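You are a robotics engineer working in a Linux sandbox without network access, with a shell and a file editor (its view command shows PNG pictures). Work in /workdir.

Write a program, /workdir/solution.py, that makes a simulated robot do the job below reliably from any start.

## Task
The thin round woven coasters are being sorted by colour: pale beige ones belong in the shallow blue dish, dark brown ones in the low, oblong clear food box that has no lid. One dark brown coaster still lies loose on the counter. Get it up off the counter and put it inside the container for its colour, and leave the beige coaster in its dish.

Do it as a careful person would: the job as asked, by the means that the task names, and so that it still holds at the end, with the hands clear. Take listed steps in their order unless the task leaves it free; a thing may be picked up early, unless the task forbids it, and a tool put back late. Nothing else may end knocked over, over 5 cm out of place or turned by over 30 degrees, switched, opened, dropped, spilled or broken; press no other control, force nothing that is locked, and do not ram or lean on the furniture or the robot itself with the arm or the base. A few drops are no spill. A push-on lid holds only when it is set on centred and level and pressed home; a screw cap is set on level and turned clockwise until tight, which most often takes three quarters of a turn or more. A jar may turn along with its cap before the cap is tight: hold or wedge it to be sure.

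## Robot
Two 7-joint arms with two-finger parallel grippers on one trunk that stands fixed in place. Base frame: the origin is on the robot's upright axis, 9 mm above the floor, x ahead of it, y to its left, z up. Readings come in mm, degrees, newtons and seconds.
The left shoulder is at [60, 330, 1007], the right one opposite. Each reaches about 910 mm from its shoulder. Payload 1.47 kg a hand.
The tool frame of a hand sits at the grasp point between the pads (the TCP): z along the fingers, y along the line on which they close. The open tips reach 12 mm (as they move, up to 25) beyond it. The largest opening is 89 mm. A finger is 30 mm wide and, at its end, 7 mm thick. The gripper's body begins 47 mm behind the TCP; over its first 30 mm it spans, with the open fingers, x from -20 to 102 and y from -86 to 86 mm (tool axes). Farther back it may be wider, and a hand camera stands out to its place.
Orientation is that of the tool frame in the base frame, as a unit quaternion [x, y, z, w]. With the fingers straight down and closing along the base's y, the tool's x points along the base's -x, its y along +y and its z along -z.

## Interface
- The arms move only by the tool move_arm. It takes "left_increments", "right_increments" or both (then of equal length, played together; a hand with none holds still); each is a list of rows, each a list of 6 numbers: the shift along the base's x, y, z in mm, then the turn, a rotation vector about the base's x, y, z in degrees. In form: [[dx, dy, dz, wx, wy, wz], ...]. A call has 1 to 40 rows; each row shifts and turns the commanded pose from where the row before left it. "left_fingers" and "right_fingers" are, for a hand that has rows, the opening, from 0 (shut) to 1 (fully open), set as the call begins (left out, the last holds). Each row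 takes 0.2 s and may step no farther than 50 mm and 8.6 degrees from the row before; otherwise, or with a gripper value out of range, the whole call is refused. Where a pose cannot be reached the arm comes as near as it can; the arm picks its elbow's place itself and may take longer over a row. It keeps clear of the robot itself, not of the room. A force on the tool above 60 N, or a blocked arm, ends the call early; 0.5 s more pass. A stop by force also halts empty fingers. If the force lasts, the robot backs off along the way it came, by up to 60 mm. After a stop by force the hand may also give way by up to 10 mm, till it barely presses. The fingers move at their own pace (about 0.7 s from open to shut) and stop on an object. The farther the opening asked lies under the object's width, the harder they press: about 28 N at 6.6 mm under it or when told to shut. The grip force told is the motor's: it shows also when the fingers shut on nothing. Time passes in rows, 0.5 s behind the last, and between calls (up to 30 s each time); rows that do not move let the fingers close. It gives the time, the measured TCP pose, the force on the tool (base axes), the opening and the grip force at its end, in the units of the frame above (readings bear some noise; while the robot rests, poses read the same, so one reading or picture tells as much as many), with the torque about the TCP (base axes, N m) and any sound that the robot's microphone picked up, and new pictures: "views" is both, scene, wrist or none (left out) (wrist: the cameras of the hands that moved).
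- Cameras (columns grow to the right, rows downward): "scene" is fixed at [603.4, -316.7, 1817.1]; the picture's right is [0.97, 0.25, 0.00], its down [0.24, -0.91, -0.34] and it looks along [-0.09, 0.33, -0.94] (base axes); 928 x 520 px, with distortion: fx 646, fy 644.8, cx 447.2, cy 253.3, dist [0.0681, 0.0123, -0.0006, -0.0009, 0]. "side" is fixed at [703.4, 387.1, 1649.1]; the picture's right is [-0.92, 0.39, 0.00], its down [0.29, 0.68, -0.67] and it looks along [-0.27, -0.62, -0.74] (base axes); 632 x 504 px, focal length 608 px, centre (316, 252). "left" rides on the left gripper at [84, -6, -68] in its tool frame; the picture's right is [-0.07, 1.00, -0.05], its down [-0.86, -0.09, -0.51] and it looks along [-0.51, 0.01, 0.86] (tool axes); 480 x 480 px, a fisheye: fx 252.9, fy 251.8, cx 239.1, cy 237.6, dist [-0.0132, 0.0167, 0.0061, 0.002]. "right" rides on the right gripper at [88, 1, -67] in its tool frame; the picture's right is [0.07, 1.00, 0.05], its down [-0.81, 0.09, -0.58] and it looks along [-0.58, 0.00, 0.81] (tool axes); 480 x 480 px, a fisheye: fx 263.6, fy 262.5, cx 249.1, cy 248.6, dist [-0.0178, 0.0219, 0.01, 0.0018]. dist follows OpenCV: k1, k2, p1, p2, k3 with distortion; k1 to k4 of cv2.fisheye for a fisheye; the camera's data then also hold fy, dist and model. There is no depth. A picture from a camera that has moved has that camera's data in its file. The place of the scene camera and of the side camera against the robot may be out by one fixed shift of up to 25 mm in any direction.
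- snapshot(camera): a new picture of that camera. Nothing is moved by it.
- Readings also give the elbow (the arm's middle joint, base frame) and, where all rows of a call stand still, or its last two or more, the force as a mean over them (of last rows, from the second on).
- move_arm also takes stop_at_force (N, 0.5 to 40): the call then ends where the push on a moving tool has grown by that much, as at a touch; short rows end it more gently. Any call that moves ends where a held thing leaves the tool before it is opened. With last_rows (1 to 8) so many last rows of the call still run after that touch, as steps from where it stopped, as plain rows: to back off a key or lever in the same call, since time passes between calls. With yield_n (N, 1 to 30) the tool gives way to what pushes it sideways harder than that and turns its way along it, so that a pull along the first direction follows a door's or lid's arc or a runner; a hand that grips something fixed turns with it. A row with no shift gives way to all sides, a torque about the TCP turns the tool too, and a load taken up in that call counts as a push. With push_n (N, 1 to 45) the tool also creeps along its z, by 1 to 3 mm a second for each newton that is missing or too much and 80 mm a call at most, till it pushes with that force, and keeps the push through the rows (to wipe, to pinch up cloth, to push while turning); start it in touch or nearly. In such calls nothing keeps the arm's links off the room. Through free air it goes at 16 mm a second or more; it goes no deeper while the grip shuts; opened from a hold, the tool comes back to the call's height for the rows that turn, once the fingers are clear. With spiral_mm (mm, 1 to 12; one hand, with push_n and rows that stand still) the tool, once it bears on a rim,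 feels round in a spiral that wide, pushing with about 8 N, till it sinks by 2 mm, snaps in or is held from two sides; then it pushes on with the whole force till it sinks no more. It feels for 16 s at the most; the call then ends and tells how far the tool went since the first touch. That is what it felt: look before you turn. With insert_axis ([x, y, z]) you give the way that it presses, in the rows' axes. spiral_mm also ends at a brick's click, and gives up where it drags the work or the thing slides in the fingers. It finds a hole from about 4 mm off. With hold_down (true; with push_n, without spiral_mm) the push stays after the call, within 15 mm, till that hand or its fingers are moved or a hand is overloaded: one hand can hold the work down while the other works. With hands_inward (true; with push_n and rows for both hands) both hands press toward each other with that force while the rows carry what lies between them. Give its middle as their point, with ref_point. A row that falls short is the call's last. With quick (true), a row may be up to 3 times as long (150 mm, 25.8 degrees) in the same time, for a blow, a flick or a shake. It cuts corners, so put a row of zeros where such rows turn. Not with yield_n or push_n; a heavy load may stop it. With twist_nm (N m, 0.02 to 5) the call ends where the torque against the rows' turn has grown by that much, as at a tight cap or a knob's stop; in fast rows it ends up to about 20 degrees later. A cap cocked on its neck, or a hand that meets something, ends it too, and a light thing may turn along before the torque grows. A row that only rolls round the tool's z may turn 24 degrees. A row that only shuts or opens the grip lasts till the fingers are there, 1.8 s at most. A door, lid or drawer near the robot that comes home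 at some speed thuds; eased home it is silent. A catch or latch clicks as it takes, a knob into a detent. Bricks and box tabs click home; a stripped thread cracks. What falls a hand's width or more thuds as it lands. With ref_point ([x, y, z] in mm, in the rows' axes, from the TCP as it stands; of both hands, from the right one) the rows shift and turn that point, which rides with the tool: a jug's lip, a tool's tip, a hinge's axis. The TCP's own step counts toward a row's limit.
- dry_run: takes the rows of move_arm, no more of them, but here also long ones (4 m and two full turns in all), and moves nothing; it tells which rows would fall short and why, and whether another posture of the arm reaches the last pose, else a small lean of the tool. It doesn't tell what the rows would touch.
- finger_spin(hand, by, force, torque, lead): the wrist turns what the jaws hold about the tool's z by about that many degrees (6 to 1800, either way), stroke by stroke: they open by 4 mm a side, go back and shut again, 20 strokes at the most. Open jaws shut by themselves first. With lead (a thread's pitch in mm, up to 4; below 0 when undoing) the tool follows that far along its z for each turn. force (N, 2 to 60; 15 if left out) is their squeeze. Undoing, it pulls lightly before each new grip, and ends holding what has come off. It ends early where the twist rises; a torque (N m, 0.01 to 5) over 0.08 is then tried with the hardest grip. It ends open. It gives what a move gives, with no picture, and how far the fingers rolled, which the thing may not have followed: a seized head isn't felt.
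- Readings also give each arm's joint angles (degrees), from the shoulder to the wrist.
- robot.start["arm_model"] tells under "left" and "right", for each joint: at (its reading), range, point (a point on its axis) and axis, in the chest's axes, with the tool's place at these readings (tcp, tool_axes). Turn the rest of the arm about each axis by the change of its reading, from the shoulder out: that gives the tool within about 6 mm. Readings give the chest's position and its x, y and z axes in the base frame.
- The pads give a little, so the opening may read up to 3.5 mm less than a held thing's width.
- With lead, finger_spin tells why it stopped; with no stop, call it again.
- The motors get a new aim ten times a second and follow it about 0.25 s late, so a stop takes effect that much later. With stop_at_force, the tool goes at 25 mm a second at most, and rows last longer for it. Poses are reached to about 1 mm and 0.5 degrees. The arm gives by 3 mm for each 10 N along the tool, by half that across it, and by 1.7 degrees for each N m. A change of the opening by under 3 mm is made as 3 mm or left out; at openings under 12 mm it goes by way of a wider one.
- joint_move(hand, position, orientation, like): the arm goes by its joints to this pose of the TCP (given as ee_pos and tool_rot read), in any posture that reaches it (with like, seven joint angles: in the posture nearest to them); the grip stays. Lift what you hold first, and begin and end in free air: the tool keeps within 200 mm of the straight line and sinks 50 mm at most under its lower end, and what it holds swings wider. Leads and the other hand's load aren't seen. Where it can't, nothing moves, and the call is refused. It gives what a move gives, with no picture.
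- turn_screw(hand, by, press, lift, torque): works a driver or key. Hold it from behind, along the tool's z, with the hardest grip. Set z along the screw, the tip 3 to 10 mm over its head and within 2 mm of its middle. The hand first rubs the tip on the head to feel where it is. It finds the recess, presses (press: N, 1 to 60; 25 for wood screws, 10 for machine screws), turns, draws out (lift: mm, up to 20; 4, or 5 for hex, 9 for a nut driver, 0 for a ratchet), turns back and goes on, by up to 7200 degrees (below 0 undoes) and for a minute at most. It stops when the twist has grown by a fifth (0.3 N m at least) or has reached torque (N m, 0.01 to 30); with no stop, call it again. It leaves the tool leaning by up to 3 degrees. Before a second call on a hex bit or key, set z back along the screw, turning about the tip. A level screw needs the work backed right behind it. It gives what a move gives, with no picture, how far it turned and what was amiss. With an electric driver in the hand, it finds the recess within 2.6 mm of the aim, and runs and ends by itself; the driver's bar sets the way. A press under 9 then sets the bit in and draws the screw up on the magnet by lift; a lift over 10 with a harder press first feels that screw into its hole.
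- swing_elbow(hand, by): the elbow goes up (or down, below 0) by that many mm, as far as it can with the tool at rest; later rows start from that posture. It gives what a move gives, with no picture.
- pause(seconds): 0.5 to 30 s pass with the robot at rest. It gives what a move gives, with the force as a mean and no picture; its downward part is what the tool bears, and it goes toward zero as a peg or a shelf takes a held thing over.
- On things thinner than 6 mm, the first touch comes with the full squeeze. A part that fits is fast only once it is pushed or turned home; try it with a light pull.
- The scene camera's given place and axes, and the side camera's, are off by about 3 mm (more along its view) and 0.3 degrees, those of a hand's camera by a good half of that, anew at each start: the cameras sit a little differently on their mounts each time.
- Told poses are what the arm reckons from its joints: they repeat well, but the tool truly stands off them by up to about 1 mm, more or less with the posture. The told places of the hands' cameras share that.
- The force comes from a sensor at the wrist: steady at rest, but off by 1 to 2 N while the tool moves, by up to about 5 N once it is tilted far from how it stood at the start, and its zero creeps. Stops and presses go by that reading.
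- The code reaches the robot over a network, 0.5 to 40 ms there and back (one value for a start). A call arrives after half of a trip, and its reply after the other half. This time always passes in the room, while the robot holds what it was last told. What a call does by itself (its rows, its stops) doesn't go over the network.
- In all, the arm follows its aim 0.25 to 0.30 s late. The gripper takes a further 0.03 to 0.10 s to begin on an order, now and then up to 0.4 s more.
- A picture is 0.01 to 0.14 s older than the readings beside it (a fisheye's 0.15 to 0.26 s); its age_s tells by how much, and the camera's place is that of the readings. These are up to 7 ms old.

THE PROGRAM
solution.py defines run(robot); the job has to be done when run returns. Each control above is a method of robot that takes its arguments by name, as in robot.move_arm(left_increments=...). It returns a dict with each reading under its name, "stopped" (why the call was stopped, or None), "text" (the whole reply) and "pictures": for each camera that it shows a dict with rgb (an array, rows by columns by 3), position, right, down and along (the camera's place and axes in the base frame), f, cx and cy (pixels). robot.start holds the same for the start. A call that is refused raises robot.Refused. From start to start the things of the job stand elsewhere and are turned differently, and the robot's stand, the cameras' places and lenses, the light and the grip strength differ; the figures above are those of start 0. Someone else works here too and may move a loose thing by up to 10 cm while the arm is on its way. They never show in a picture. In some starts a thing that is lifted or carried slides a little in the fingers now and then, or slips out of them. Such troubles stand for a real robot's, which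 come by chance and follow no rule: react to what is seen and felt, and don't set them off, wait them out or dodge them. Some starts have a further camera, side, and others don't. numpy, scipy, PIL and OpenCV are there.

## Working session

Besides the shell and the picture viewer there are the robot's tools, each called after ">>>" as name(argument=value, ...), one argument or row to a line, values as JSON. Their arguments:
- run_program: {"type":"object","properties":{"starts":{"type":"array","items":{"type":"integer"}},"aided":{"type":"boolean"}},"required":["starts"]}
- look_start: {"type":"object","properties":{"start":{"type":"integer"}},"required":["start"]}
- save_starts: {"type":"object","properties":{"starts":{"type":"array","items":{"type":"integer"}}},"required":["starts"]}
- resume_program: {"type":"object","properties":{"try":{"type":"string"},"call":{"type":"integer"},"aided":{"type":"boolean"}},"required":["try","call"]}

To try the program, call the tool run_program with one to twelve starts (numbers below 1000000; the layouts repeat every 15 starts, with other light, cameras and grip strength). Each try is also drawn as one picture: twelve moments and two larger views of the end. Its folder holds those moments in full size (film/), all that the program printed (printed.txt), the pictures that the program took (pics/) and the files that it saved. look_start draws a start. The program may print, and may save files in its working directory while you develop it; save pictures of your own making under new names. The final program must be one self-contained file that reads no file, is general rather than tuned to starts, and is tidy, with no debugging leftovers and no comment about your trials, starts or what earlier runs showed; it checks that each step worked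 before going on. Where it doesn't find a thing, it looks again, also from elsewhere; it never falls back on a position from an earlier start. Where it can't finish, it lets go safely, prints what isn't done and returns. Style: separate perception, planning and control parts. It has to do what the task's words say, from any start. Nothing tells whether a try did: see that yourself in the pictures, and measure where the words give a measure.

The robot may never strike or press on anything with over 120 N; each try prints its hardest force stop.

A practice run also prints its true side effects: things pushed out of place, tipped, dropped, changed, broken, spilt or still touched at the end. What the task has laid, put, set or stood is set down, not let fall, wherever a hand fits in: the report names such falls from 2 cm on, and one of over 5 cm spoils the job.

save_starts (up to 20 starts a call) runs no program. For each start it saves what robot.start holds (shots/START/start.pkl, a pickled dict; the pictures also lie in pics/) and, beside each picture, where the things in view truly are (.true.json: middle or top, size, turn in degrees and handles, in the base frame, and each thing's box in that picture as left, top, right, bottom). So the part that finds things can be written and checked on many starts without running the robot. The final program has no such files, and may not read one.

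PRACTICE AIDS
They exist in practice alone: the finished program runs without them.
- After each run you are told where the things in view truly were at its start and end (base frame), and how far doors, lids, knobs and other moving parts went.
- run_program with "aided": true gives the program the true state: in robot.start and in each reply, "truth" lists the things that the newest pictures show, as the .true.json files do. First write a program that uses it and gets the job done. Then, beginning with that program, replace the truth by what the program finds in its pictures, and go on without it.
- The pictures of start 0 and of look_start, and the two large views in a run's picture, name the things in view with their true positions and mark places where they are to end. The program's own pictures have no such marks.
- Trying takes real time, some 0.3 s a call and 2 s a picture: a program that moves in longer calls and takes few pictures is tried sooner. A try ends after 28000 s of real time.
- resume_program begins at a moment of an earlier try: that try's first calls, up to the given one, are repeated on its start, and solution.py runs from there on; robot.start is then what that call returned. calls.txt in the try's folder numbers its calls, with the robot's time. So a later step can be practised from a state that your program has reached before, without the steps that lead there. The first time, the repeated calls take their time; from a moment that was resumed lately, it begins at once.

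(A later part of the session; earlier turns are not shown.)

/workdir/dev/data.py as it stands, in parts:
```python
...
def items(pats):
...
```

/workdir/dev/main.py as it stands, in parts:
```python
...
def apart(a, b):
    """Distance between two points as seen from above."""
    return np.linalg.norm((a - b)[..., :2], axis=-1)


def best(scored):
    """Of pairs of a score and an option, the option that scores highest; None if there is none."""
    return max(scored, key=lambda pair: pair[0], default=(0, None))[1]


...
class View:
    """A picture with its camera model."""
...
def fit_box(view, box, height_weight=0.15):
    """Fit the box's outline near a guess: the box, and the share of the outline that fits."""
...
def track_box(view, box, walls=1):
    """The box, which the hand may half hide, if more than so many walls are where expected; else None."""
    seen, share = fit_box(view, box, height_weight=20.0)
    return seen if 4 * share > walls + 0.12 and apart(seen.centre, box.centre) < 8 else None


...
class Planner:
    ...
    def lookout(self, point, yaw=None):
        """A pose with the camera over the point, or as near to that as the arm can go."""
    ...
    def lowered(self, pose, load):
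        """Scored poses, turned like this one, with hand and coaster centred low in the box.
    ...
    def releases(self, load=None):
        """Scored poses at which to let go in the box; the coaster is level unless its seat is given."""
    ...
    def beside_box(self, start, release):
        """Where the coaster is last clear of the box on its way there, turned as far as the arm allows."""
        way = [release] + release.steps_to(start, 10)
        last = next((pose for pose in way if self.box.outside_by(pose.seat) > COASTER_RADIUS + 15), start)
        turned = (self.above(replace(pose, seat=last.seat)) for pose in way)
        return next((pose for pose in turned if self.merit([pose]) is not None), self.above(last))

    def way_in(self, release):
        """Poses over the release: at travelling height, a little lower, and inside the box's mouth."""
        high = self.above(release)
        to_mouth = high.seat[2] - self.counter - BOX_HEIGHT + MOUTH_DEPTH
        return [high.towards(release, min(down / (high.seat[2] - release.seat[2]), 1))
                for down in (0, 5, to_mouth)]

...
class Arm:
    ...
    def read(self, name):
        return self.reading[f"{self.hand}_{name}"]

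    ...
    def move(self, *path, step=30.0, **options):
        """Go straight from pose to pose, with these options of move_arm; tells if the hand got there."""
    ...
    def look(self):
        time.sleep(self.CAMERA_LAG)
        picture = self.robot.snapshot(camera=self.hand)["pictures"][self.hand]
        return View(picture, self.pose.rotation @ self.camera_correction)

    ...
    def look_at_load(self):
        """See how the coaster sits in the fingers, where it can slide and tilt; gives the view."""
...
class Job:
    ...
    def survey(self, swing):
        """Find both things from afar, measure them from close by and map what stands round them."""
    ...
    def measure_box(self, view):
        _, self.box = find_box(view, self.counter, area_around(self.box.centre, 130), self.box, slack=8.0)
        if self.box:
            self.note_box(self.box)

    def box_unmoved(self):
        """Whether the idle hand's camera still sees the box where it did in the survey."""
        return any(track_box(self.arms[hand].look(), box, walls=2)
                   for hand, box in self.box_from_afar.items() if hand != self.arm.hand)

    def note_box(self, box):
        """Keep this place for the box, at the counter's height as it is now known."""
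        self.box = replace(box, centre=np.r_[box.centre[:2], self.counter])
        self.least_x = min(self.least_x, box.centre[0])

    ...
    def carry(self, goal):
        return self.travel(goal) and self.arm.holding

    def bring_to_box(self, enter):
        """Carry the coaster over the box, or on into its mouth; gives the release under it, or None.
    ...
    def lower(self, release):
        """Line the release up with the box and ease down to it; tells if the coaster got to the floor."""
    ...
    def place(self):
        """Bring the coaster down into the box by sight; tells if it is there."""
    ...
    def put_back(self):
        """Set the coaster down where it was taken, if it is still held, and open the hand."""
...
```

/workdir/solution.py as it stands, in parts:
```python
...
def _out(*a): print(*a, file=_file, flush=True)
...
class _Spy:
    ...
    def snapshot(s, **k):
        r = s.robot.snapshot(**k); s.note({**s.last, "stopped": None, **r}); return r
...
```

```bash
cd /workdir && sed -n 800,1200p dev/main.py; cat dev/hook.py; cat dev/build.sh
```

```text
        """Come down onto a surface expected at this pose; tells if it was met within 12 mm of there."""
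        return (self.move(pose.shifted(12 * UP), stop_at_force=4)
                and not self.move(pose.shifted(-12 * UP), step=2, stop_at_force=3))

    def set_fingers(self, opening):
        self.play(np.zeros((4, 6)), **{f"{self.hand}_fingers": opening})
        self.load = None

    def let_go(self):
        """Open the jaws. The coaster can stay wedged in them, so feel for it from a little higher up."""
        low = self.pose
        for _ in range(5):
            self.set_fingers(OPEN)
            self.move(low.shifted(9 * UP))
            self.set_fingers(PINCH)
            if not self.holding:
                self.set_fingers(OPEN)
                return
            self.move(low.shifted(2 * UP))
        self.set_fingers(OPEN)
        raise GiveUp("it won't come out of the fingers")

    def look(self):
        time.sleep(self.CAMERA_LAG)
        picture = self.robot.snapshot(camera=self.hand)["pictures"][self.hand]
        return View(picture, self.pose.rotation @ self.camera_correction)

    def correct_camera(self, view, error):
        """Take an error of measurement out of this view and out of all later ones."""
        view.origin -= error
        self.camera_correction -= error @ self.pose.rotation

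    def look_at_load(self):
        """See how the coaster sits in the fingers, where it can slide and tilt; gives the view."""
        view, pose = self.look(), self.pose
        jaw_line = pose.rotation[:, 1]
        tilts = Rotation.from_rotvec(np.outer((0, 5, -5, 11, -11, 18, -18, 26, -26), jaw_line), degrees=True)
        normals = tilts.apply(pose.rotation @ self.load.normal)
        seen = track_coaster(view, pose.to_base(self.load.face), normals)
        if seen:
            error = pose.to_tool(seen[0])[1] * jaw_line    # the jaws hold it truly centred
            self.correct_camera(view, error)
            self.load = Load(pose.to_tool(seen[0] - error), seen[1] @ pose.rotation)
        return view


class Job:
    """What is known of the counter, and the steps of the job."""
    ROUNDS, LOWERINGS = 12, 4

    def __init__(self, robot):
        self.robot = robot
        self.arms = {hand: Arm(robot, hand) for hand in SHOULDERS}
        self.arm = None                    # the arm that is out over the counter
        self.coaster = self.box = self.clutter = self.counter = None
        self.box_from_afar = {}            # by hand: the box as its camera saw it from the rest pose
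        self.counter_felt = False
        self.narrow = 0.0
        self.taken_at = None               # the pose at which the coaster was last pinched
        self.set_down = False              # whether it was then held all the way down into the box
        self.least_x = np.inf              # the nearest to the robot that coaster or box have lain
        self.misses = ()

    # Planning and moving about

    def planner_for(self, hand, front=OPEN_FINGERS):
        return Planner(hand, self.box, self.clutter, self.counter, self.narrow, self.least_x,
                       self.misses, front)

    @property
    def planner(self):
        return self.planner_for(self.arm.hand, self.arm.front)

    def choose(self, method, *more):
        """The best plan that a planner's method makes for either hand, whose arm is taken into use."""
        choice = best((score + 6 * (arm is self.arm), (hand, plan)) for hand, arm in self.arms.items()
                      for score, plan in method(self.planner_for(hand), self.coaster, *more))
        if choice is None:
            return None
        self.use(choice[0])
        return choice[1]

    def choose_push(self):
        ways = push_ways([self.planner_for(hand) for hand in self.arms], self.coaster)
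        return next(filter(None, (self.choose(Planner.pushes, way) for way in ways)), None)

    def rise(self):
        high = self.planner.above(self.arm.pose)
        return self.arm.pose.seat[2] > high.seat[2] - 8 or self.arm.move(high, step=18)

    def follow_route(self, goal):
        return self.rise() and self.arm.move(*self.planner.route(self.arm.pose, goal))

    def travel(self, goal):
        """Rise to travelling height and go to the goal; tells if the hand got there."""
        if self.follow_route(goal):
            return True
        if not (self.arm.wrist_flipped and self.follow_route(rest_pose(self.arm.hand))):
            return False
        self.arm.unwind()
        return self.follow_route(goal)

    def withdraw(self):
        if self.arm:
            self.follow_route(rest_pose(self.arm.hand))
        self.arm = None

    def use(self, hand):
        if self.arm is not self.arms[hand]:
            self.withdraw()
            self.arm = self.arms[hand]

    # Looking

    def overviews(self, swing):
        """Views of the whole counter: from both hands, drawn back, and from the fixed cameras."""
        self.withdraw()
        for hand, arm in self.arms.items():
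            arm.move(rest_pose(hand, swing))
        fixed = ("scene", "side") if "side" in self.robot.start["pictures"] else ("scene",)
        return ([arm.look() for arm in self.arms.values()]
                + [View(self.robot.snapshot(camera=name)["pictures"][name]) for name in fixed])

    def survey(self, swing):
        """Find both things from afar, measure them from close by and map what stands round them."""
        views = self.overviews(swing)
        heights = self.counter + np.array([8.0, 45.0]) if self.counter_felt else WORK_HEIGHTS
        self.coaster = find_coaster(views, heights, WORK_AREA)
        if not self.counter_felt:
            if self.coaster is None:
                return False
            self.counter = self.coaster[2] - COASTER_THICK
        sightings = [find_box(view, self.counter, WORK_AREA) for view in views]
        self.box = agreed_box(sightings)
        if self.box is None:
            return False
        self.clutter = Clutter(views[:3], self.box, self.coaster)
        places = np.array([self.box.centre, self.box.centre if self.coaster is None else self.coaster])
        self.use(min(SHOULDERS, key=lambda hand: apart(places, SHOULDERS[hand]).max()))
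        over_box, over_coaster = (self.look_over(place) for place in places)
        self.spot_coaster(over_coaster, places[1])
        if self.coaster is None:
            return False
        self.measure_box(over_box)
        if self.box is None:
            return False
        agreeing = [box if box and apart(box.centre, self.box.centre) < 45 else None for _, box in sightings]
        self.box_from_afar = {hand: box for hand, box in zip(self.arms, agreeing) if box}
        if in_scene := agreeing[2]:
            views[2].origin += self.box.centre - in_scene.centre
        self.clutter = Clutter(views[:3], self.box, places[1])
        return True

    def look_over(self, point):
        self.travel(self.planner.lookout(point))
        return self.arm.look()

    def spot_coaster(self, view, near):
        self.coaster = find_coaster([view], self.counter + np.array([8.0, 35.0]), area_around(near, 220))
        if self.coaster is None:
            return
        self.narrow = narrow_heading(view, self.coaster)
        self.least_x = min(self.least_x, self.coaster[0])
        if not self.counter_felt:
            self.counter = self.coaster[2] - COASTER_THICK

    def measure_box(self, view):
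        _, self.box = find_box(view, self.counter, area_around(self.box.centre, 130), self.box, slack=8.0)
        if self.box:
            self.note_box(self.box)

    def box_unmoved(self):
        """Whether the idle hand's camera still sees the box where it did in the survey."""
        return any(track_box(self.arms[hand].look(), box, walls=2)
                   for hand, box in self.box_from_afar.items() if hand != self.arm.hand)

    def note_box(self, box):
        """Keep this place for the box, at the counter's height as it is now known."""
        self.box = replace(box, centre=np.r_[box.centre[:2], self.counter])
        self.least_x = min(self.least_x, box.centre[0])

    # Handling

    def approach(self, grasp):
        """Hover over the grasp and look; gives it fitted to what is seen, or None if that differs much."""
        planned = self.coaster
        if not self.travel(self.planner.above(grasp)):
            self.misses += (grasp,)
            return None
        self.spot_coaster(self.arm.look(), planned)
        if self.coaster is None or apart(self.coaster, planned) > 8:
            return None
        refined = best((score, other) for score, other in self.planner.transfers(self.coaster)
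                       if other.angle_to(grasp) < 13)
        return refined or grasp.shifted((self.coaster - planned) * LEVEL)

    def pick(self, grasp):
        """Slide the fingertips over the coaster and pinch it; tells if it is held."""
        arm = self.arm
        if not arm.touch_down(grasp):
            return False
        view, touch = arm.look(), arm.pose
        face, _ = track_coaster(view, self.coaster, [UP]) or (None, None)
        if face is None or apart(face, self.coaster) > 7 or abs(face[2] - COASTER_THICK - touch.seat[2]) > 10:
            return False
        self.counter, self.counter_felt = touch.seat[2], True
        self.note_box(self.box)
        arm.correct_camera(view, (face[2] - COASTER_THICK - self.counter) * UP)
        astride = replace(grasp, seat=face - GRIP_DEPTH * heading(grasp.yaw)).at_height(self.counter - SKIM)
        if arm.move(touch.shifted(SKIM * UP)) and arm.move(astride.at_height(self.counter + SKIM), step=4):
            arm.move(astride)
        arm.set_fingers(PINCH)
        if arm.holding:
            arm.load, self.taken_at = Load.taken_at(grasp), astride
        return arm.holding

    def carry(self, goal):
        return self.travel(goal) and self.arm.holding

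    def bring_to_box(self, enter):
        """Carry the coaster over the box, or on into its mouth; gives the release under it, or None.

        Only the fingertips hold it, and it would fall worst over the rim, so that is crossed in one go.
        """
        arm, planner, start = self.arm, self.planner, self.arm.pose
        release = best((score - 0.05 * abs(pose.yaw - start.yaw), pose)
                       for score, pose in planner.releases(arm.load))
        if release is None:
            return None
        way = planner.way_in(release) if enter else [planner.above(release)]
        arrived = self.carry(planner.beside_box(start, release)) and arm.move(*way, step=45)
        return release if arrived and arm.holding else None

    def lower(self, release):
        """Line the release up with the box and ease down to it; tells if the coaster got to the floor."""
        arm = self.arm
        release = best(self.planner.lowered(release, arm.load))
        if release is None:
            return False
        arm.move(arm.pose.shifted((release.seat - arm.pose.seat) * LEVEL), release, stop_at_force=4)
        return arm.pose.seat[2] < release.seat[2] + 8

    def place(self):
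        """Bring the coaster down into the box by sight; tells if it is there."""
        arm = self.arm
        arm.look_at_load()
        sure = self.box_unmoved()
        for _ in range(self.LOWERINGS):
            release = self.box and self.bring_to_box(enter=sure)
            if release is None:
                return False
            seen = track_box(arm.look_at_load(), self.box)
            if seen:
                self.note_box(seen)
            if (seen or sure) and self.lower(release):
                return True
            if not (arm.holding and self.carry(self.planner.lookout(self.box.centre, arm.pose.yaw))):
                return False
            self.measure_box(arm.look_at_load())
            sure = True
        return False

    def put_back(self):
        """Set the coaster down where it was taken, if it is still held, and open the hand."""
        arm = self.arm
        if not arm.holding:
            arm.set_fingers(OPEN)
            return
        if self.travel(self.planner.above(self.taken_at)):
            arm.move(self.taken_at.shifted(2 * UP), stop_at_force=3)
        else:
            arm.move(arm.pose.at_height(self.counter + 3), stop_at_force=3)
        arm.let_go()

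    def transfer(self, grasp):
        """Take the coaster to the box, then see where it lies."""
        grasp = self.approach(grasp)
        if grasp is None:
            return
        self.set_down = self.pick(grasp) and self.place()
        if self.set_down:
            self.arm.let_go()
            near = self.box.centre
            view = self.look_over(near)
            self.measure_box(view)
        else:
            self.misses += (grasp,)
            self.put_back()
            near = self.arm.pose.seat
            view = self.look_over(near)
        self.spot_coaster(view, near)

    def push(self, start, end):
        """Push the coaster along the counter with the shut fingertips, then see where it lies."""
        arm, way = self.arm, end.seat - start.seat
        arm.set_fingers(SHUT)
        if self.travel(self.planner.above(start)) and arm.touch_down(start):
            arm.move(arm.pose.shifted(1.2 * UP))
            arm.move(arm.pose.shifted(way), step=5, stop_at_force=6)
            arm.move(arm.pose.shifted(-0.1 * way))
        self.misses += (start,)
        near = self.coaster + PUSH_LENGTH * way / np.linalg.norm(way)
        self.travel(self.planner_for(arm.hand).lookout(near))
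        arm.set_fingers(OPEN)
        self.spot_coaster(arm.look(), near)

    # The job

    def locate(self):
        if not any(map(self.survey, (0.0, 20.0, -20.0))):
            raise GiveUp("one of the two can't be found")

    def done(self):
        """Whether the coaster is seen in the box; looks for whichever of the two has been lost."""
        if self.coaster is None or self.box is None:
            self.locate()
        return self.box.holds(self.coaster)

    def advance(self):
        """Take the coaster to the box, or else push it to where that can be done."""
        if self.coaster[2] > self.counter + COASTER_THICK + 20:
            raise GiveUp("it lies on top of something, where the fingers can't take it")
        if grasp := self.choose(Planner.transfers):
            self.transfer(grasp)
        elif stroke := self.choose_push():
            self.push(*stroke)
        else:
            raise GiveUp("neither hand has room to get at it")

    def carry_out(self):
        for attempt in range(self.ROUNDS):
            if self.done():
                return
            if attempt % 4 == 3:           # what stands round about may have been moved as well
                self.locate()
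            self.advance()
        if not self.done():
            raise GiveUp("every attempt has failed")


def run(robot):
    job = Job(robot)
    try:
        job.carry_out()
        print("The dark coaster has been set down in the food box." if job.set_down else
              "Not done properly: the dark coaster lies in the food box, but it slipped and fell in.")
    except (GiveUp, robot.Refused) as reason:
        print(f"Not done: the dark coaster is not seen in the food box: {reason}.")
        if job.arm:
            with suppress(GiveUp, robot.Refused):
                job.put_back()
    job.withdraw()


# ---- development hook (not part of the final program)
import json as _json, time as _time, pickle as _pickle
np.set_printoptions(precision=1, suppress=True)
_log = []
_file = open('trace.txt', 'w')
def _out(*a): print(*a, file=_file, flush=True)
_state = {"truth": None, "t": 0}
def _fmt(x):
    if isinstance(x, Box): return f"Box{np.round(x.centre,1)} {x.yaw:.1f}"
    if isinstance(x, Pose): return f"Pose{np.round(x.seat,1)} y{x.yaw:.0f} p{x.pitch:.0f} r{x.roll:.0f}"
    if isinstance(x, (tuple, list)): return "(" + ", ".join(_fmt(y) for y in x) + ")"
    if isinstance(x, np.ndarray): return str(np.round(x, 2).tolist()) if x.size < 6 else "arr"
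    if isinstance(x, (float, np.floating)): return f"{x:.2f}"
    if isinstance(x, View): return "view"
    if callable(x): return x.__name__
    return str(x)
_depth = [0]
def _trace(owner, name, args=False, nested=False):
    f = owner[name] if isinstance(owner, dict) else getattr(owner, name)
    def g(*a, **k):
        t = _time.process_time()
        _depth[0] += 0 if nested else 1
        r = f(*a, **k)
        _depth[0] -= 0 if nested else 1
        if _depth[0] == 0:
            _out(f"{_state['t']:6.1f} {name}", _fmt(a[1:]) + str(k or '') if args else "", "->", _fmt(r), f"[{_time.process_time()-t:.2f}s]")
        return r
    if isinstance(owner, dict): owner[name] = g
    else: setattr(owner, name, g)
for _n in ("find_coaster", "find_box", "agreed_box", "track_coaster", "track_box"): _trace(globals(), _n)
for _n in ("pick", "place", "survey", "push", "put_back", "approach", "choose", "box_unmoved"): _trace(Job, _n, nested=True)
_lal = Arm.look_at_load
def _lal2(s):
    v = _lal(s); _out("       load", _fmt(s.load.face), "tilt", round(float(np.degrees(np.arctan2(s.load.normal[0], -s.load.normal[2]))), 1), "camera", _fmt(s.camera_correction)); return v
Arm.look_at_load = _lal2
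_use = Job.use
def _use2(s, hand):
    _out("       hand", hand); return _use(s, hand)
Job.use = _use2
_trace(Arm, "let_go", nested=True)
_trace(Arm, "move", args=True, nested=True)
class _Spy:
    def __init__(s, robot):
        s.robot = robot; s.start = dict(robot.start); s.Refused = robot.Refused; s.n = 0; s.last = s.start
        if "arm_model" not in s.start:
            s.start["arm_model"] = {'left': {'axis': [[0.0, 0.0, -1.0], [0.6104, 0.7921, 0.0], [0.1332, -0.1026, -0.9858], [0.7038, 0.7101, 0.0211], [-0.657, 0.6619, -0.3609], [0.7097, 0.7045, -0.0001], [0.0004, -0.0003, 1.0]], 'tool_axes': [[-1.0, -0.0019, 0.0004], [-0.0018, 1.0, 0.0003], [-0.0004, 0.0003, -1.0]]}, 'right': {'axis': [[0.0, 0.0, 1.0], [-0.934, 0.3572, 0.0], [-0.177, -0.4628, 0.8686], [-0.71, 0.6712, 0.2129], [0.6813, 0.5784, 0.4486], [-0.6469, 0.7626, -0.0008], [-0.0003, -0.0013, -1.0]], 'tool_axes': [[-1.0, 0.002, 0.0003], [0.002, 1.0, -0.0013], [-0.0003, -0.0013, -1.0]]}}
            s.start["pictures"] = {"scene": None}
    def note(s, r):
        s.n += 1; _state["t"] = r.get("time", _state["t"])
        if r.get("stopped"): _out("       STOP", r["stopped"][:110], [(r[a + "_ee_pos"], r[a + "_ft_force"], r[a + "_ft_torque"]) for a in ("left", "right") if a + " hand" in r["stopped"]])
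        if "out of reach" in r.get("text", ""): _out("       REACH", r["text"][:300])
        if r.get("pictures"):
            t = r.get("truth") or []
            if isinstance(t, dict): t = t.get("things", [])
            for x in t:
                if x["name"] == "foodbox": _out("       true box", x["top"], x["yaw"])
                if x["name"] == "woven coaster" and x["centre"][1] < 330: _out("       true coaster", x["centre"], "tilt", x["tilt"])
            _log.append({k: v for k, v in r.items() if k != "text"})
        return r
    def move_arm(s, **k):
        r = s.last = s.note(s.robot.move_arm(**k))
        for h in ("left", "right"):
            if h + "_fingers" in k: _out("       fingers", k[h + "_fingers"], r[h + "_width"], r[h + "_finger_force"])
        return r
    def joint_move(s, **k):
        r = s.note(s.robot.joint_move(**k)); _out('       UNWIND', r[k['hand'] + '_joint angles']); return r
    def snapshot(s, **k):
        r = s.robot.snapshot(**k); s.note({**s.last, "stopped": None, **r}); return r
_run = run
def run(robot):
    try: _run(_Spy(robot))
    finally: _pickle.dump(_log, open("log.pkl", "wb"))
cat dev/main.py dev/hook.py > solution.py
```

```bash
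cd /workdir && ls runs | tail -14; for s in 125 134; do echo == $s; cat runs/038_start$s/trace.txt | cut -c1-190 | head -90; done
```

```text
037_start107
037_start113
038_start120
038_start122
038_start125
038_start132
038_start133
038_start134
038_start136
038_start138
038_start139
038_start141
038_start144
038_start146
== 125
   6.6 move (Pose[ 430.  330. 1207.] y0 p55 r0) -> True [0.01s]
  13.2 move (Pose[ 430. -330. 1207.] y0 p55 r0) -> True [0.01s]
       true coaster [607.0, 144.0, 925.0] tilt 0
       true box [596.0, -119.0, 926.0] -4.0
       true coaster [607.0, 144.0, 925.0] tilt 0
       true box [596.0, -119.0, 926.0] -4.0
       true coaster [607.0, 144.0, 925.0] tilt 0
       true box [596.0, -119.0, 926.0] -4.0
       true coaster [607.0, 144.0, 925.0] tilt 0
       true box [596.0, -119.0, 926.0] -4.0
  13.2 find_coaster  -> [607.83, 144.68, 930.24] [0.16s]
  13.2 find_box  -> (0.52, Box[ 589.1 -114.2  932.8] 176.7) [0.62s]
  13.2 find_box  -> (0.99, Box[ 601.5 -111.7  915.6] -3.6) [0.61s]
  13.2 find_box  -> (0.74, Box[ 604.6 -130.2  926.6] -3.8) [0.63s]
  13.2 find_box  -> (0.95, Box[ 597.6 -116.2  929.3] -3.8) [0.67s]
  13.2 agreed_box  -> Box[ 601.5 -111.7  915.6] -3.6 [0.00s]
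       hand left
  19.9 move (Pose[ 535.6  -57.9 1017.4] y-39 p15 r0) -> True [0.00s]
       true coaster [607.0, 144.0, 925.0] tilt 0
       true box [596.0, -119.0, 926.0] -4.0
  22.3 move (Pose[ 527.3  171.9 1017.4] y-19 p15 r0) -> True [0.00s]
       true coaster [607.0, 144.0, 925.0] tilt 0
       true box [596.0, -119.0, 926.0] -4.0
  22.3 find_coaster  -> [608.05, 143.57, 929.35] [0.02s]
  22.3 find_box  -> (0.73, Box[ 596.2 -120.1  923.1] -3.7) [0.15s]
  22.3 survey  -> True [3.04s]
       hand left
  22.3 choose  -> Pose[633.8 124.6 923.4] y-36 p15 r0 [0.46s]
  24.6 move (Pose[ 633.8  124.6 1006.5] y-36 p15 r0) -> True [0.00s]
       true coaster [607.0, 144.0, 925.0] tilt 0
       true box [596.0, -119.0, 926.0] -4.0
  24.6 find_coaster  -> [607.39, 143.67, 929.08] [0.02s]
  24.6 approach  -> Pose[633.6 125.4 923.1] y-35 p15 r0 [0.44s]
  28.8 move (Pose[633.6 125.4 935.1] y-35 p15 r0){'stop_at_force': 4} -> True [0.00s]
       STOP stopped in row 6 (left hand): the force on the tool changed by as much as was asked; the commanded pose now li [([642.4, 118.8, 944.5], [-0.7, -0.6, 0.7], [0.11, -0.07, 0.04])]
  30.5 move (Pose[633.6 125.4 911.1] y-35 p15 r0){'step': 2, 'stop_at_force': 3} -> False [0.00s]
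       true coaster [675.0, 186.0, 925.0] tilt 0
       true box [596.0, -119.0, 926.0] -4.0
  30.5 track_coaster  -> None [0.00s]
  30.5 pick  -> False [0.02s]
       fingers 1.0 88.9 0.1
  32.1 put_back  -> None [0.00s]
  33.6 move (Pose[ 633.3  125.4 1006.4] y-35 p15 r-0){'step': 18} -> True [0.00s]
  35.1 move (Pose[ 553.2  154.  1016.2] y-20 p15 r0) -> True [0.00s]
       true coaster [675.0, 186.0, 925.0] tilt 0
       true box [596.0, -119.0, 926.0] -4.0
  35.1 find_coaster  -> [676.14, 185.58, 929.59] [0.02s]
       hand left
  35.1 choose  -> Pose[707.3 178.3 923.6] y-13 p15 r0 [0.44s]
  37.6 move (Pose[ 707.3  178.3 1006.7] y-13 p15 r0) -> True [0.00s]
       true coaster [675.0, 186.0, 925.0] tilt 0
       true box [596.0, -119.0, 926.0] -4.0
  37.6 find_coaster  -> [676.35, 186.37, 929.77] [0.02s]
  37.6 approach  -> Pose[707.5 178.9 923.8] y-14 p15 r0 [0.41s]
  41.6 move (Pose[707.5 178.9 935.8] y-14 p15 r0){'stop_at_force': 4} -> True [0.00s]
       STOP stopped in row 9 (left hand): the force on the tool changed by as much as was asked; the commanded pose now li [([718.3, 176.2, 938.7], [-0.4, -0.3, 0.4], [0.06, -0.04, 0.01])]
  44.0 move (Pose[707.5 178.9 911.8] y-14 p15 r0){'step': 2, 'stop_at_force': 3} -> False [0.00s]
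       true coaster [675.0, 186.0, 925.0] tilt 0
       true box [596.0, -119.0, 926.0] -4.0
  44.0 track_coaster  -> ([675.99, 185.93, 929.81], [0.0, 0.0, 1.0]) [0.00s]
  45.0 move (Pose[707.2 178.8 924.2] y-13 p15 r-0) -> True [0.00s]
  47.4 move (Pose[672.6 186.7 924.2] y-14 p15 r0){'step': 4} -> True [0.00s]
  48.3 move (Pose[672.6 186.7 922.2] y-14 p15 r0) -> True [0.00s]
       fingers 0.88 87.8 25.8
  49.9 pick  -> True [0.03s]
       true coaster [675.0, 186.0, 925.0] tilt 0
       true box [596.0, -119.0, 926.0] -4.0
  49.9 track_coaster  -> ([675.57, 186.36, 929.06], [0.0, -0.0, 1.0]) [0.11s]
       load [-11.24, 0.0, 7.7] tilt 15.0 camera [-0.15, 0.3, 0.57]
       true coaster [675.0, 186.0, 925.0] tilt 0
       true box [596.0, -119.0, 926.0] -4.0
  49.9 track_box  -> Box[ 602.1 -111.8  915.6] -4.0 [0.01s]
  49.9 box_unmoved  -> True [0.02s]
  52.2 move (Pose[ 673.   186.7 1007.2] y-14 p15 r0){'step': 18} -> True [0.00s]
  55.2 move (Pose[ 630.1   -3.7 1012.3] y-94 p10 r4) -> True [0.00s]
       STOP stopped in row 5 (left hand): the held thing left the tool; the commanded pose is now the measured one [([601.5, -130.4, 981.0], [0.0, 0.2, -0.2], [-0.02, 0.0, 0.0])]
  57.1 move (Pose[ 604.3 -117.9 1014.3] y-94 p14 r9, Pose[ 604.3 -117.9 1009.3] y-94 p13 r9, Pose[ 604.3 -117.9  966.2] y-94 p11 r6){'step': 45} -> False [0.00s]
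  57.1 place  -> False [0.28s]
       fingers 1.0 88.9 0.0
  58.7 put_back  -> None [0.00s]
  59.9 move (Pose[ 603.8 -118.2 1013.8] y-94 p13 r8){'step': 18} -> True [0.00s]
  62.2 move (Pose[ 538.2  -64.1 1016.3] y-39 p15 r0) -> True [0.00s]
       true coaster [626.0, -120.0, 929.0] tilt 0
       true box [596.0, -119.0, 926.0] -4.0
  62.2 find_coaster  -> [626.16, -121.45, 933.03] [0.02s]
  66.3 move (Pose[ 430.  330. 1207.] y0 p55 r0) -> True [0.00s]
== 134
   6.6 move (Pose[ 430.  330. 1207.] y0 p55 r0) -> True [0.01s]
  13.1 move (Pose[ 430. -330. 1207.] y0 p55 r0) -> True [0.01s]
       true coaster [641.0, 94.0, 931.0] tilt 0
       true box [729.0, -178.0, 932.0] 30.0
       true coaster [641.0, 94.0, 931.0] tilt 0
       true box [729.0, -178.0, 932.0] 30.0
       true coaster [641.0, 94.0, 931.0] tilt 0
       true box [729.0, -178.0, 932.0] 30.0
       true coaster [641.0, 94.0, 931.0] tilt 0
       true box [729.0, -178.0, 932.0] 30.0
  13.1 find_coaster  -> [640.6, 97.86, 935.3] [0.16s]
  13.1 find_box  -> (0.93, Box[ 738.  -189.2  920.7] 30.5) [0.66s]
  13.1 find_box  -> (0.90, Box[ 737.5 -174.8  925.6] 30.5) [0.65s]
  13.1 find_box  -> (1.00, Box[ 730.1 -177.6  937.2] 30.5) [0.67s]
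  13.1 find_box  -> (0.81, Box[ 741.5 -169.5  925.1] 30.6) [0.64s]
  13.1 agreed_box  -> Box[ 730.1 -177.6  937.2] 30.5 [0.00s]
       hand right
  19.1 move (Pose[ 647.3 -196.5 1022.4] y13 p15 r0) -> True [0.00s]
       true coaster [641.0, 94.0, 931.0] tilt 0
       true box [729.0, -178.0, 932.0] 30.0
  21.8 move (Pose[ 572.2   47.4 1022.4] y36 p15 r0) -> True [0.00s]
       true coaster [641.0, 94.0, 931.0] tilt 0
       true box [729.0, -178.0, 932.0] 30.0
       true coaster [834.0, 271.0, 942.0] tilt 0
  21.8 find_coaster  -> [642.54, 96.0, 940.52] [0.02s]
  21.8 find_box  -> (0.89, Box[ 730.9 -179.6  932.7] 30.5) [0.13s]
  21.8 survey  -> True [3.11s]
       hand right
  21.8 choose  -> Pose[667.5 116.1 934.5] y39 p25 r0 [0.21s]
  23.8 move (Pose[ 667.5  116.1 1017.7] y39 p25 r0) -> True [0.00s]
       true coaster [641.0, 94.0, 931.0] tilt 0
       true box [729.0, -178.0, 932.0] 30.0
       true coaster [834.0, 271.0, 942.0] tilt 0
  23.8 find_coaster  -> [641.7, 94.66, 939.63] [0.02s]
  23.8 approach  -> Pose[667.  114.2 933.6] y38 p25 r0 [0.29s]
  27.8 move (Pose[667.  114.2 945.6] y38 p25 r0){'stop_at_force': 4} -> True [0.00s]
       STOP stopped in row 12 (right hand): the force on the tool changed by as much as was asked; the commanded pose now  [([673.6, 119.7, 945.7], [-1.7, 1.3, 0.0], [-0.2, -0.24, -0.14])]
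  30.7 move (Pose[667.  114.2 921.6] y38 p25 r0){'step': 2, 'stop_at_force': 3} -> False [0.00s]
       true coaster [641.0, 94.0, 931.0] tilt 0
       true box [729.0, -178.0, 932.0] 30.0
       true coaster [834.0, 271.0, 942.0] tilt 0
  30.7 track_coaster  -> ([642.15, 94.02, 939.81], [0.0, 0.0, 1.0]) [0.00s]
  31.7 move (Pose[666.8 114.5 929.5] y37 p25 r-0) -> True [0.00s]
  34.1 move (Pose[639.4  91.9 929.5] y38 p25 r0){'step': 4} -> True [0.00s]
  34.8 move (Pose[639.4  91.9 927.5] y38 p25 r0) -> True [0.00s]
       fingers 0.88 88.4 23.4
  36.4 pick  -> True [0.03s]
       true coaster [640.0, 94.0, 932.0] tilt 0
       true box [729.0, -178.0, 932.0] 30.0
       true coaster [834.0, 271.0, 942.0] tilt 0
  36.4 track_coaster  -> ([641.5, 93.77, 934.43], [-0.0, 0.0, 1.0]) [0.09s]
       load [-10.31, 0.0, 8.29] tilt 25.0 camera [-2.23, 0.32, 4.81]
       true coaster [640.0, 94.0, 932.0] tilt 0
       true box [729.0, -178.0, 932.0] 30.0
       true coaster [834.0, 271.0, 942.0] tilt 0
  36.4 track_box  -> None [0.01s]
  36.4 box_unmoved  -> False [0.02s]
  38.9 move (Pose[ 639.6   91.9 1012.2] y38 p25 r-0){'step': 18} -> True [0.00s]
       STOP stopped in row 14 (right hand): the held thing left the tool; the commanded pose is now the measured one [([695.1, -52.4, 1036.1], [-0.5, 0.9, -0.6], [-0.14, -0.12, -0.02])]
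  42.1 move (Pose[ 696.2  -63.4 1021.8] y-60 p15 r7) -> False [0.00s]
  42.1 place  -> False [0.28s]
       fingers 1.0 88.7 0.0
  43.7 put_back  -> None [0.00s]
  46.2 move (Pose[ 611.2  -78.6 1021.6] y25 p15 r0) -> True [0.00s]
       true coaster [694.0, -17.0, 931.0] tilt 0
       true box [729.0, -178.0, 932.0] 30.0
       true coaster [834.0, 271.0, 942.0] tilt 0
  46.2 find_coaster  -> [695.3, -17.89, 934.14] [0.02s]
       hand right
  46.2 choose  -> Pose[726.1 -26.6 928.5] y-16 p25 r0 [0.24s]
  49.5 move (Pose[ 726.1  -26.6 1011.7] y-16 p25 r0) -> True [0.00s]
       true coaster [694.0, -17.0, 931.0] tilt 0
       true box [729.0, -178.0, 932.0] 30.0
       true coaster [834.0, 271.0, 942.0] tilt 0
  49.5 find_coaster  -> [695.03, -18.98, 934.62] [0.02s]
  49.5 approach  -> Pose[725.6 -28.3 928.5] y-17 p25 r0 [0.33s]
  54.3 move (Pose[725.6 -28.3 940.5] y-17 p25 r0){'stop_at_force': 4} -> True [0.00s]
       STOP stopped in row 9 (right hand): the force on the tool changed by as much as was asked; the commanded pose now l [([733.8, -30.6, 946.1], [-1.0, 0.8, 0.2], [-0.16, -0.18, -0.02])]
  56.6 move (Pose[725.6 -28.3 916.5] y-17 p25 r0){'step': 2, 'stop_at_force': 3} -> False [0.00s]
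       true coaster [694.0, -17.0, 931.0] tilt 0
       true box [729.0, -178.0, 932.0] 30.0
       true coaster [834.0, 271.0, 942.0] tilt 0
  56.6 track_coaster  -> ([694.98, -19.1, 934.52], [0.0, 0.0, 1.0]) [0.00s]
  57.7 move (Pose[725.7 -28.1 929.9] y-17 p25 r-0) -> True [0.00s]
  60.0 move (Pose[691.6 -18.1 929.9] y-17 p25 r0){'step': 4} -> True [0.00s]
  60.7 move (Pose[691.6 -18.1 927.9] y-17 p25 r0) -> True [0.00s]
       fingers 0.88 88.4 25.6
  62.3 pick  -> True [0.03s]
       true coaster [693.0, -18.0, 932.0] tilt 0
       true box [729.0, -178.0, 932.0] 30.0
```

```bash
cd /workdir && cat dev/sum.py; cat dev/grips.sh; python3 dev/sum.py 038
```

```text
import sys,glob,re,ast,numpy as np
DISH=[(811,209),(699,495),(765,415),(627,397),(744,366),(708,385),(656,488),(740,392),(776,407),(866,268),(835,333),(792,370),(776,410),(666,450),(834,271)]
for d in sorted((x for a in sys.argv[1:] for x in glob.glob(f'runs/{a}_start*')),key=lambda x:(x[:8],int(x.split('start')[1]))):
    L=open(d+'/trace.txt').read().split('\n'); n=int(d.split('start')[1].split('_')[0])
    C=[];B=[];ev=[]
    for l in L:
        if 'true coaster' in l:
            c=ast.literal_eval(l[l.index('['):l.index(']')+1])
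            if np.hypot(c[0]-DISH[n%15][0],c[1]-DISH[n%15][1])>25: C.append(c)
        if 'true box' in l: B.append(ast.literal_eval(l[l.index('['):l.index(']')+1]))
        if re.search(r' (pick|place|survey) ',l): w=l.split(); ev.append(w[1]+('' if 'True' in l else '!'))
        if re.search(r' (push|put_back) ',l): ev.append(l.split()[1])
        if ' approach ' in l and 'None' in l: ev.append('approach!')
        if 'STOP' in l and 'as much as was asked' not in l: ev.append('STOP:'+l.split(':',1)[-1][:40])
        if ' track_box ' in l and 'None' in l: ev.append('track!')
        if ' box_unmoved ' in l and 'False' in l: ev.append('UNSURE')
        if 'REACH' in l: ev.append('REACH')
        if 'UNWIND' in l: ev.append('UNWIND')
        if 'fingers 0.88 8' in l and ev and ev[-1] in('place','place!','STUCK'): ev.append('STUCK')
        if ' let_go ' in l: ev.append('free')
    mv=''
    if C:
        low=[c for c in C if abs(c[2]-C[0][2])<2]; p=low[0]
        for c in low:
            if np.hypot(c[0]-p[0],c[1]-p[1])>12: mv+=f' coaster{p[:2]}->{c[:2]}'; p=c
        db=np.subtract(B[-1],B[0])[:2]
        if np.hypot(*db)>0.5: mv+=f' BOX{db}'
        mv+=f' end{np.subtract(C[-1],B[-1])}'
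    hands=[l.split()[1] for l in L if l.startswith('       hand')]
    print(d[5:],f'L{n%15}',''.join(h[0] for k,h in enumerate(hands) if k==0 or h!=hands[k-1]),' '.join(ev),mv,'|',open(d+'/printed.txt').read().strip()[-45:] if 'has been set down' not in open(d+'/printed.txt').read() else '')
for a in "$@"; do for d in runs/${a}_*; do n=${d##*start}; grep -E "'step': 4\}|  load |left the tool|fingers 0.88 8" $d/trace.txt | sed -E "s/.* (p-?[0-9]+) r.*/| \1/; s/.*load \[([^,]*), [^,]*, ([^]]*)\] tilt ([^ ]*).*/x\1 z\2 t\3/; s/.*left the tool.*/SLIP/; s/.*fingers 0.88 //" | tr '\n' ' ' | sed "s#^#L$((n%15)) ${d#runs/} #"; echo; done; done | sort -V
038_start120 L0 r survey pick UNSURE STOP: the held thing left the tool; the comma place! put_back  end[-9.  9.  3.] |  in the food box, but it slipped and fell in.
038_start122 L2 r survey pick! put_back pick track! UNSURE place free  coaster[682.0, 147.0]->[645.0, 61.0] end[ 0. -1.  3.] | 
038_start125 L5 l survey pick! put_back pick STOP: the held thing left the tool; the comma place! put_back  coaster[607.0, 144.0]->[675.0, 186.0] end[30. -1.  3.] |  in the food box, but it slipped and fell in.
038_start132 L12 l survey pick place free  end[-2.  0.  3.] | 
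038_start133 L13 l survey pick! put_back pick place free  coaster[604.0, 152.0]->[698.0, 137.0] end[-3.  2.  3.] | 
038_start134 L14 r survey pick track! UNSURE STOP: the held thing left the tool; the comma place! put_back pick track! UNSURE place free  coaster[641.0, 94.0]->[694.0, -17.0] BOX[ 0. -1.] end[7. 7. 3.] | 
038_start136 L1 l survey pick track! place free  end[4. 1. 3.] | 
038_start138 L3 l survey pick! put_back pick STOP: the held thing left the tool; the comma place! put_back pick place free  coaster[597.0, 258.0]->[677.0, 271.0] coaster[677.0, 271.0]->[661.0, 114.0] end[-3.  1.  3.] | 
038_start139 L4 r survey pick track! UNSURE place free  end[-1.  0.  3.] | 
038_start141 L6 l survey pick! put_back pick place free  coaster[653.0, 214.0]->[746.0, 196.0] end[ 4. -8.  3.] | 
038_start144 L9 l survey pick place free  end[-2.  0.  3.] | 
038_start146 L11 l survey pick STOP: the held thing left the tool; the comma place! put_back pick place free  coaster[679.0, 104.0]->[690.0, 79.0] end[ 8. -5.  3.] | 
```

```bash
cd /workdir && sh dev/grips.sh 032 034 035 038 | cut -c1-220
```

```text
L0 032_start0 | p35 88.5 26.3 x-10.73 z8.24 t35.0 
L0 034_start105 | p30 88.4 23.6 x-8.71 z9.41 t30.0 
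L0 035_start120 | p30 88.5 23.1 SLIP | p35 88.5 23.2 x-10.21 z8.77 t35.0 
L0 038_start120 | p30 88.5 23.4 x-10.99 z7.88 t30.0 x-10.99 z7.88 t30.0 SLIP 
L1 032_start31 | p20 88.3 24.0 x-11.72 z11.78 t20.0 
L1 034_start106 | p5 88.7 24.5 x-15.88 z6.65 t5.0 
L1 035_start121 | p0 88.8 23.6 x-12.28 z5.87 t-0.0 
L1 038_start136 | p5 88.8 21.2 x-14.26 z6.62 t5.0 x-14.5 z4.98 t5.0 
L2 034_start107 | p35 88.4 26.3 x-11.01 z11.52 t35.0 
L2 035_start122 | p40 88.5 17.7 SLIP 
L2 038_start122 | p20 88.5 19.5 x-9.91 z7.77 t20.0 x-9.02 z8.45 t20.0 
L3 032_start108 | p10 88.5 26.2 x-12.53 z7.06 t10.0 
L3 035_start123 | p10 88.4 23.0 x-13.53 z8.27 t10.0 
L3 038_start138 | p10 88.4 26.5 x-11.47 z6.9 t10.0 SLIP | p10 88.4 26.7 x-11.35 z7.67 t10.0 x-10.52 z8.53 t5.0 
L4 032_start109 | p45 88.4 20.6 x-9.96 z9.27 t45.0 
L4 035_start124 | p35 88.5 19.2 x-8.38 z8.98 t35.0 
L4 038_start139 | p35 88.3 17.1 x-9.68 z8.95 t35.0 x-9.3 z8.75 t35.0 
L5 034_start110 | p15 88.4 19.3 x-10.26 z6.66 t15.0 
L5 035_start125 | p15 88.5 26.1 SLIP 
L5 038_start125 | p15 87.8 25.8 x-11.24 z7.7 t15.0 SLIP 
L6 034_start111 | p10 88.4 26.2 x-11.08 z6.82 t10.0 
L6 035_start126 | p15 88.3 23.7 x-13.11 z7.36 t15.0 
L6 038_start141 | p20 88.3 26.0 x-9.87 z8.18 t20.0 x-9.66 z7.95 t20.0 
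L7 034_start112 | p0 88.4 23.6 SLIP | p5 88.4 27.0 x-14.43 z6.49 t5.0 
L7 035_start127 | p20 88.6 25.9 x-12.57 z11.1 t20.0 
L8 034_start113 | p30 88.4 23.8 x-9.71 z9.11 t30.0 
L8 035_start128 | p30 88.4 25.9 x-9.6 z9.48 t30.0 
L9 034_start114 | p35 88.4 25.9 x-9.13 z9.04 t35.0 
L9 035_start129 | p25 88.3 23.2 x-9.92 z8.03 t25.0 
L9 038_start144 | p30 88.3 20.4 x-9.81 z8.23 t30.0 x-9.81 z8.06 t30.0 
L10 032_start70 | p40 88.5 19.0 x-8.89 z9.59 t40.0 
L10 035_start130 | p30 88.4 24.9 x-10.14 z8.7 t30.0 
L11 032_start26 | p35 88.3 23.2 x-8.17 z10.18 t35.0 
L11 032_start56 | p35 88.6 23.3 x-8.62 z9.84 t35.0 
L11 032_start101 | p35 88.8 23.2 x-9.01 z8.84 t35.0 
L11 034_start116 | p30 88.4 23.2 x-9.76 z10.19 t30.0 
L11 035_start131 | p35 88.4 20.7 x-9.05 z9.79 t35.0 
L11 038_start146 | p30 88.4 23.4 x-10.16 z8.18 t30.0 SLIP | p5 88.4 26.0 x-11.01 z6.43 t5.0 x-13.77 z10.08 t5.0 
L12 032_start12 | p5 88.8 26.7 x-12.31 z7.14 t5.0 
L12 032_start102 | p5 88.3 23.6 SLIP 
L12 034_start102 | p5 88.3 26.4 x-11.73 z7.68 t5.0 
L12 038_start132 | p5 88.8 26.6 x-12.52 z6.86 t5.0 x-12.47 z6.81 t5.0 
L13 032_start103 | p5 88.4 23.2 SLIP | p15 88.4 25.7 x-10.25 z7.3 t15.0 x-10.24 z7.04 t15.0 x-10.21 z7.31 t15.0 
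L13 034_start103 | p20 88.4 26.2 x-11.19 z7.21 t20.0 
L13 038_start133 | p25 88.3 26.3 x-11.8 z7.52 t25.0 x-11.85 z8.19 t25.0 
L14 032_start104 | p25 88.3 25.5 x-10.27 z8.39 t25.0 
L14 034_start119 | p20 88.3 26.0 x-10.1 z8.98 t20.0 
L14 038_start134 | p25 88.4 23.4 x-10.31 z8.29 t25.0 SLIP | p25 88.4 25.6 x-10.14 z8.45 t25.0 x-11.73 z12.83 t25.0 
```

```bash
cd /workdir && cp dev/main.py dev/main_v8.py && python3 - <<'E'
s=open('dev/main.py').read()
old=s[s.index('    def bring_to_box(self, enter):'):s.index('    def lower(self, release):')]
new='''    def bring_to_box(self):
        """Carry the coaster up to the box; gives the release that suits how it is held, or None."""
        planner, start = self.planner, self.arm.pose
        release = best((score - 0.05 * abs(pose.yaw - start.yaw), pose)
                       for score, pose in planner.releases(self.arm.load))
        return release if release and self.carry(planner.beside_box(start, release)) else None

    def enter(self, release):
        """Take the coaster into the box's mouth; tells if it got there.

        Only the fingertips hold it, and it would fall worst over the rim, so that is crossed in one go.
        """
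        return self.arm.move(*self.planner.way_in(release), step=45) and self.arm.holding

'''
s=s.replace(old,new)
old=s[s.index('    def place(self):'):s.index('    def put_back(self):')]
new='''    def place(self):
        """Bring the coaster down into the box by sight; tells if it is there."""
        arm = self.arm
        arm.look_at_load()
        for attempt in range(self.LOWERINGS):
            release = self.box and self.bring_to_box()
            if release is None:
                return False
            if (attempt or self.box_unmoved()) and self.enter(release) and self.lower(release):
                return True
            if not (arm.holding and self.carry(self.planner.lookout(self.box.centre, arm.pose.yaw))):
                return False
            self.measure_box(arm.look_at_load())
        return False

'''
s=s.replace(old,new)
s=s.replace('''        arm = self.arm
        release = best(self.planner.lowered(release, arm.load))
''','''        arm = self.arm
        self.note_box(track_box(arm.look_at_load(), self.box) or self.box)
        release = best(self.planner.lowered(release, arm.load))
''')
old=s[s.index('    def box_unmoved(self):'):s.index('    def note_box(self, box):')]
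new='''    def box_unmoved(self):
        """Whether the idle hand's camera still sees the box where it did in the survey."""
        def test(name, view, box):
            seen, share = fit_box(view, box, height_weight=20.0)
            _out("       CHECK", name, round(4 * share, 2), round(float(apart(seen.centre, box.centre)), 1))
            return track_box(view, box, walls=1)
        results = [test("own", self.arm.look_at_load(), self.box)]
        for hand, box in self.box_from_afar.items():
            if hand != self.arm.hand:
                results.append(test(hand, self.arms[hand].look() if hand in self.arms else View(self.robot.snapshot(camera=hand)["pictures"][hand]), box))
        return any(results)

'''
s=s.replace(old,new)
s=s.replace('zip(self.arms, agreeing) if box}','zip((*self.arms, "scene"), agreeing) if box}')
open('dev/main.py','w').write(s)
E
sh dev/build.sh; python3 -c "import ast;ast.parse(open('/workdir/solution.py').read())"
```

```text
(no output)
```

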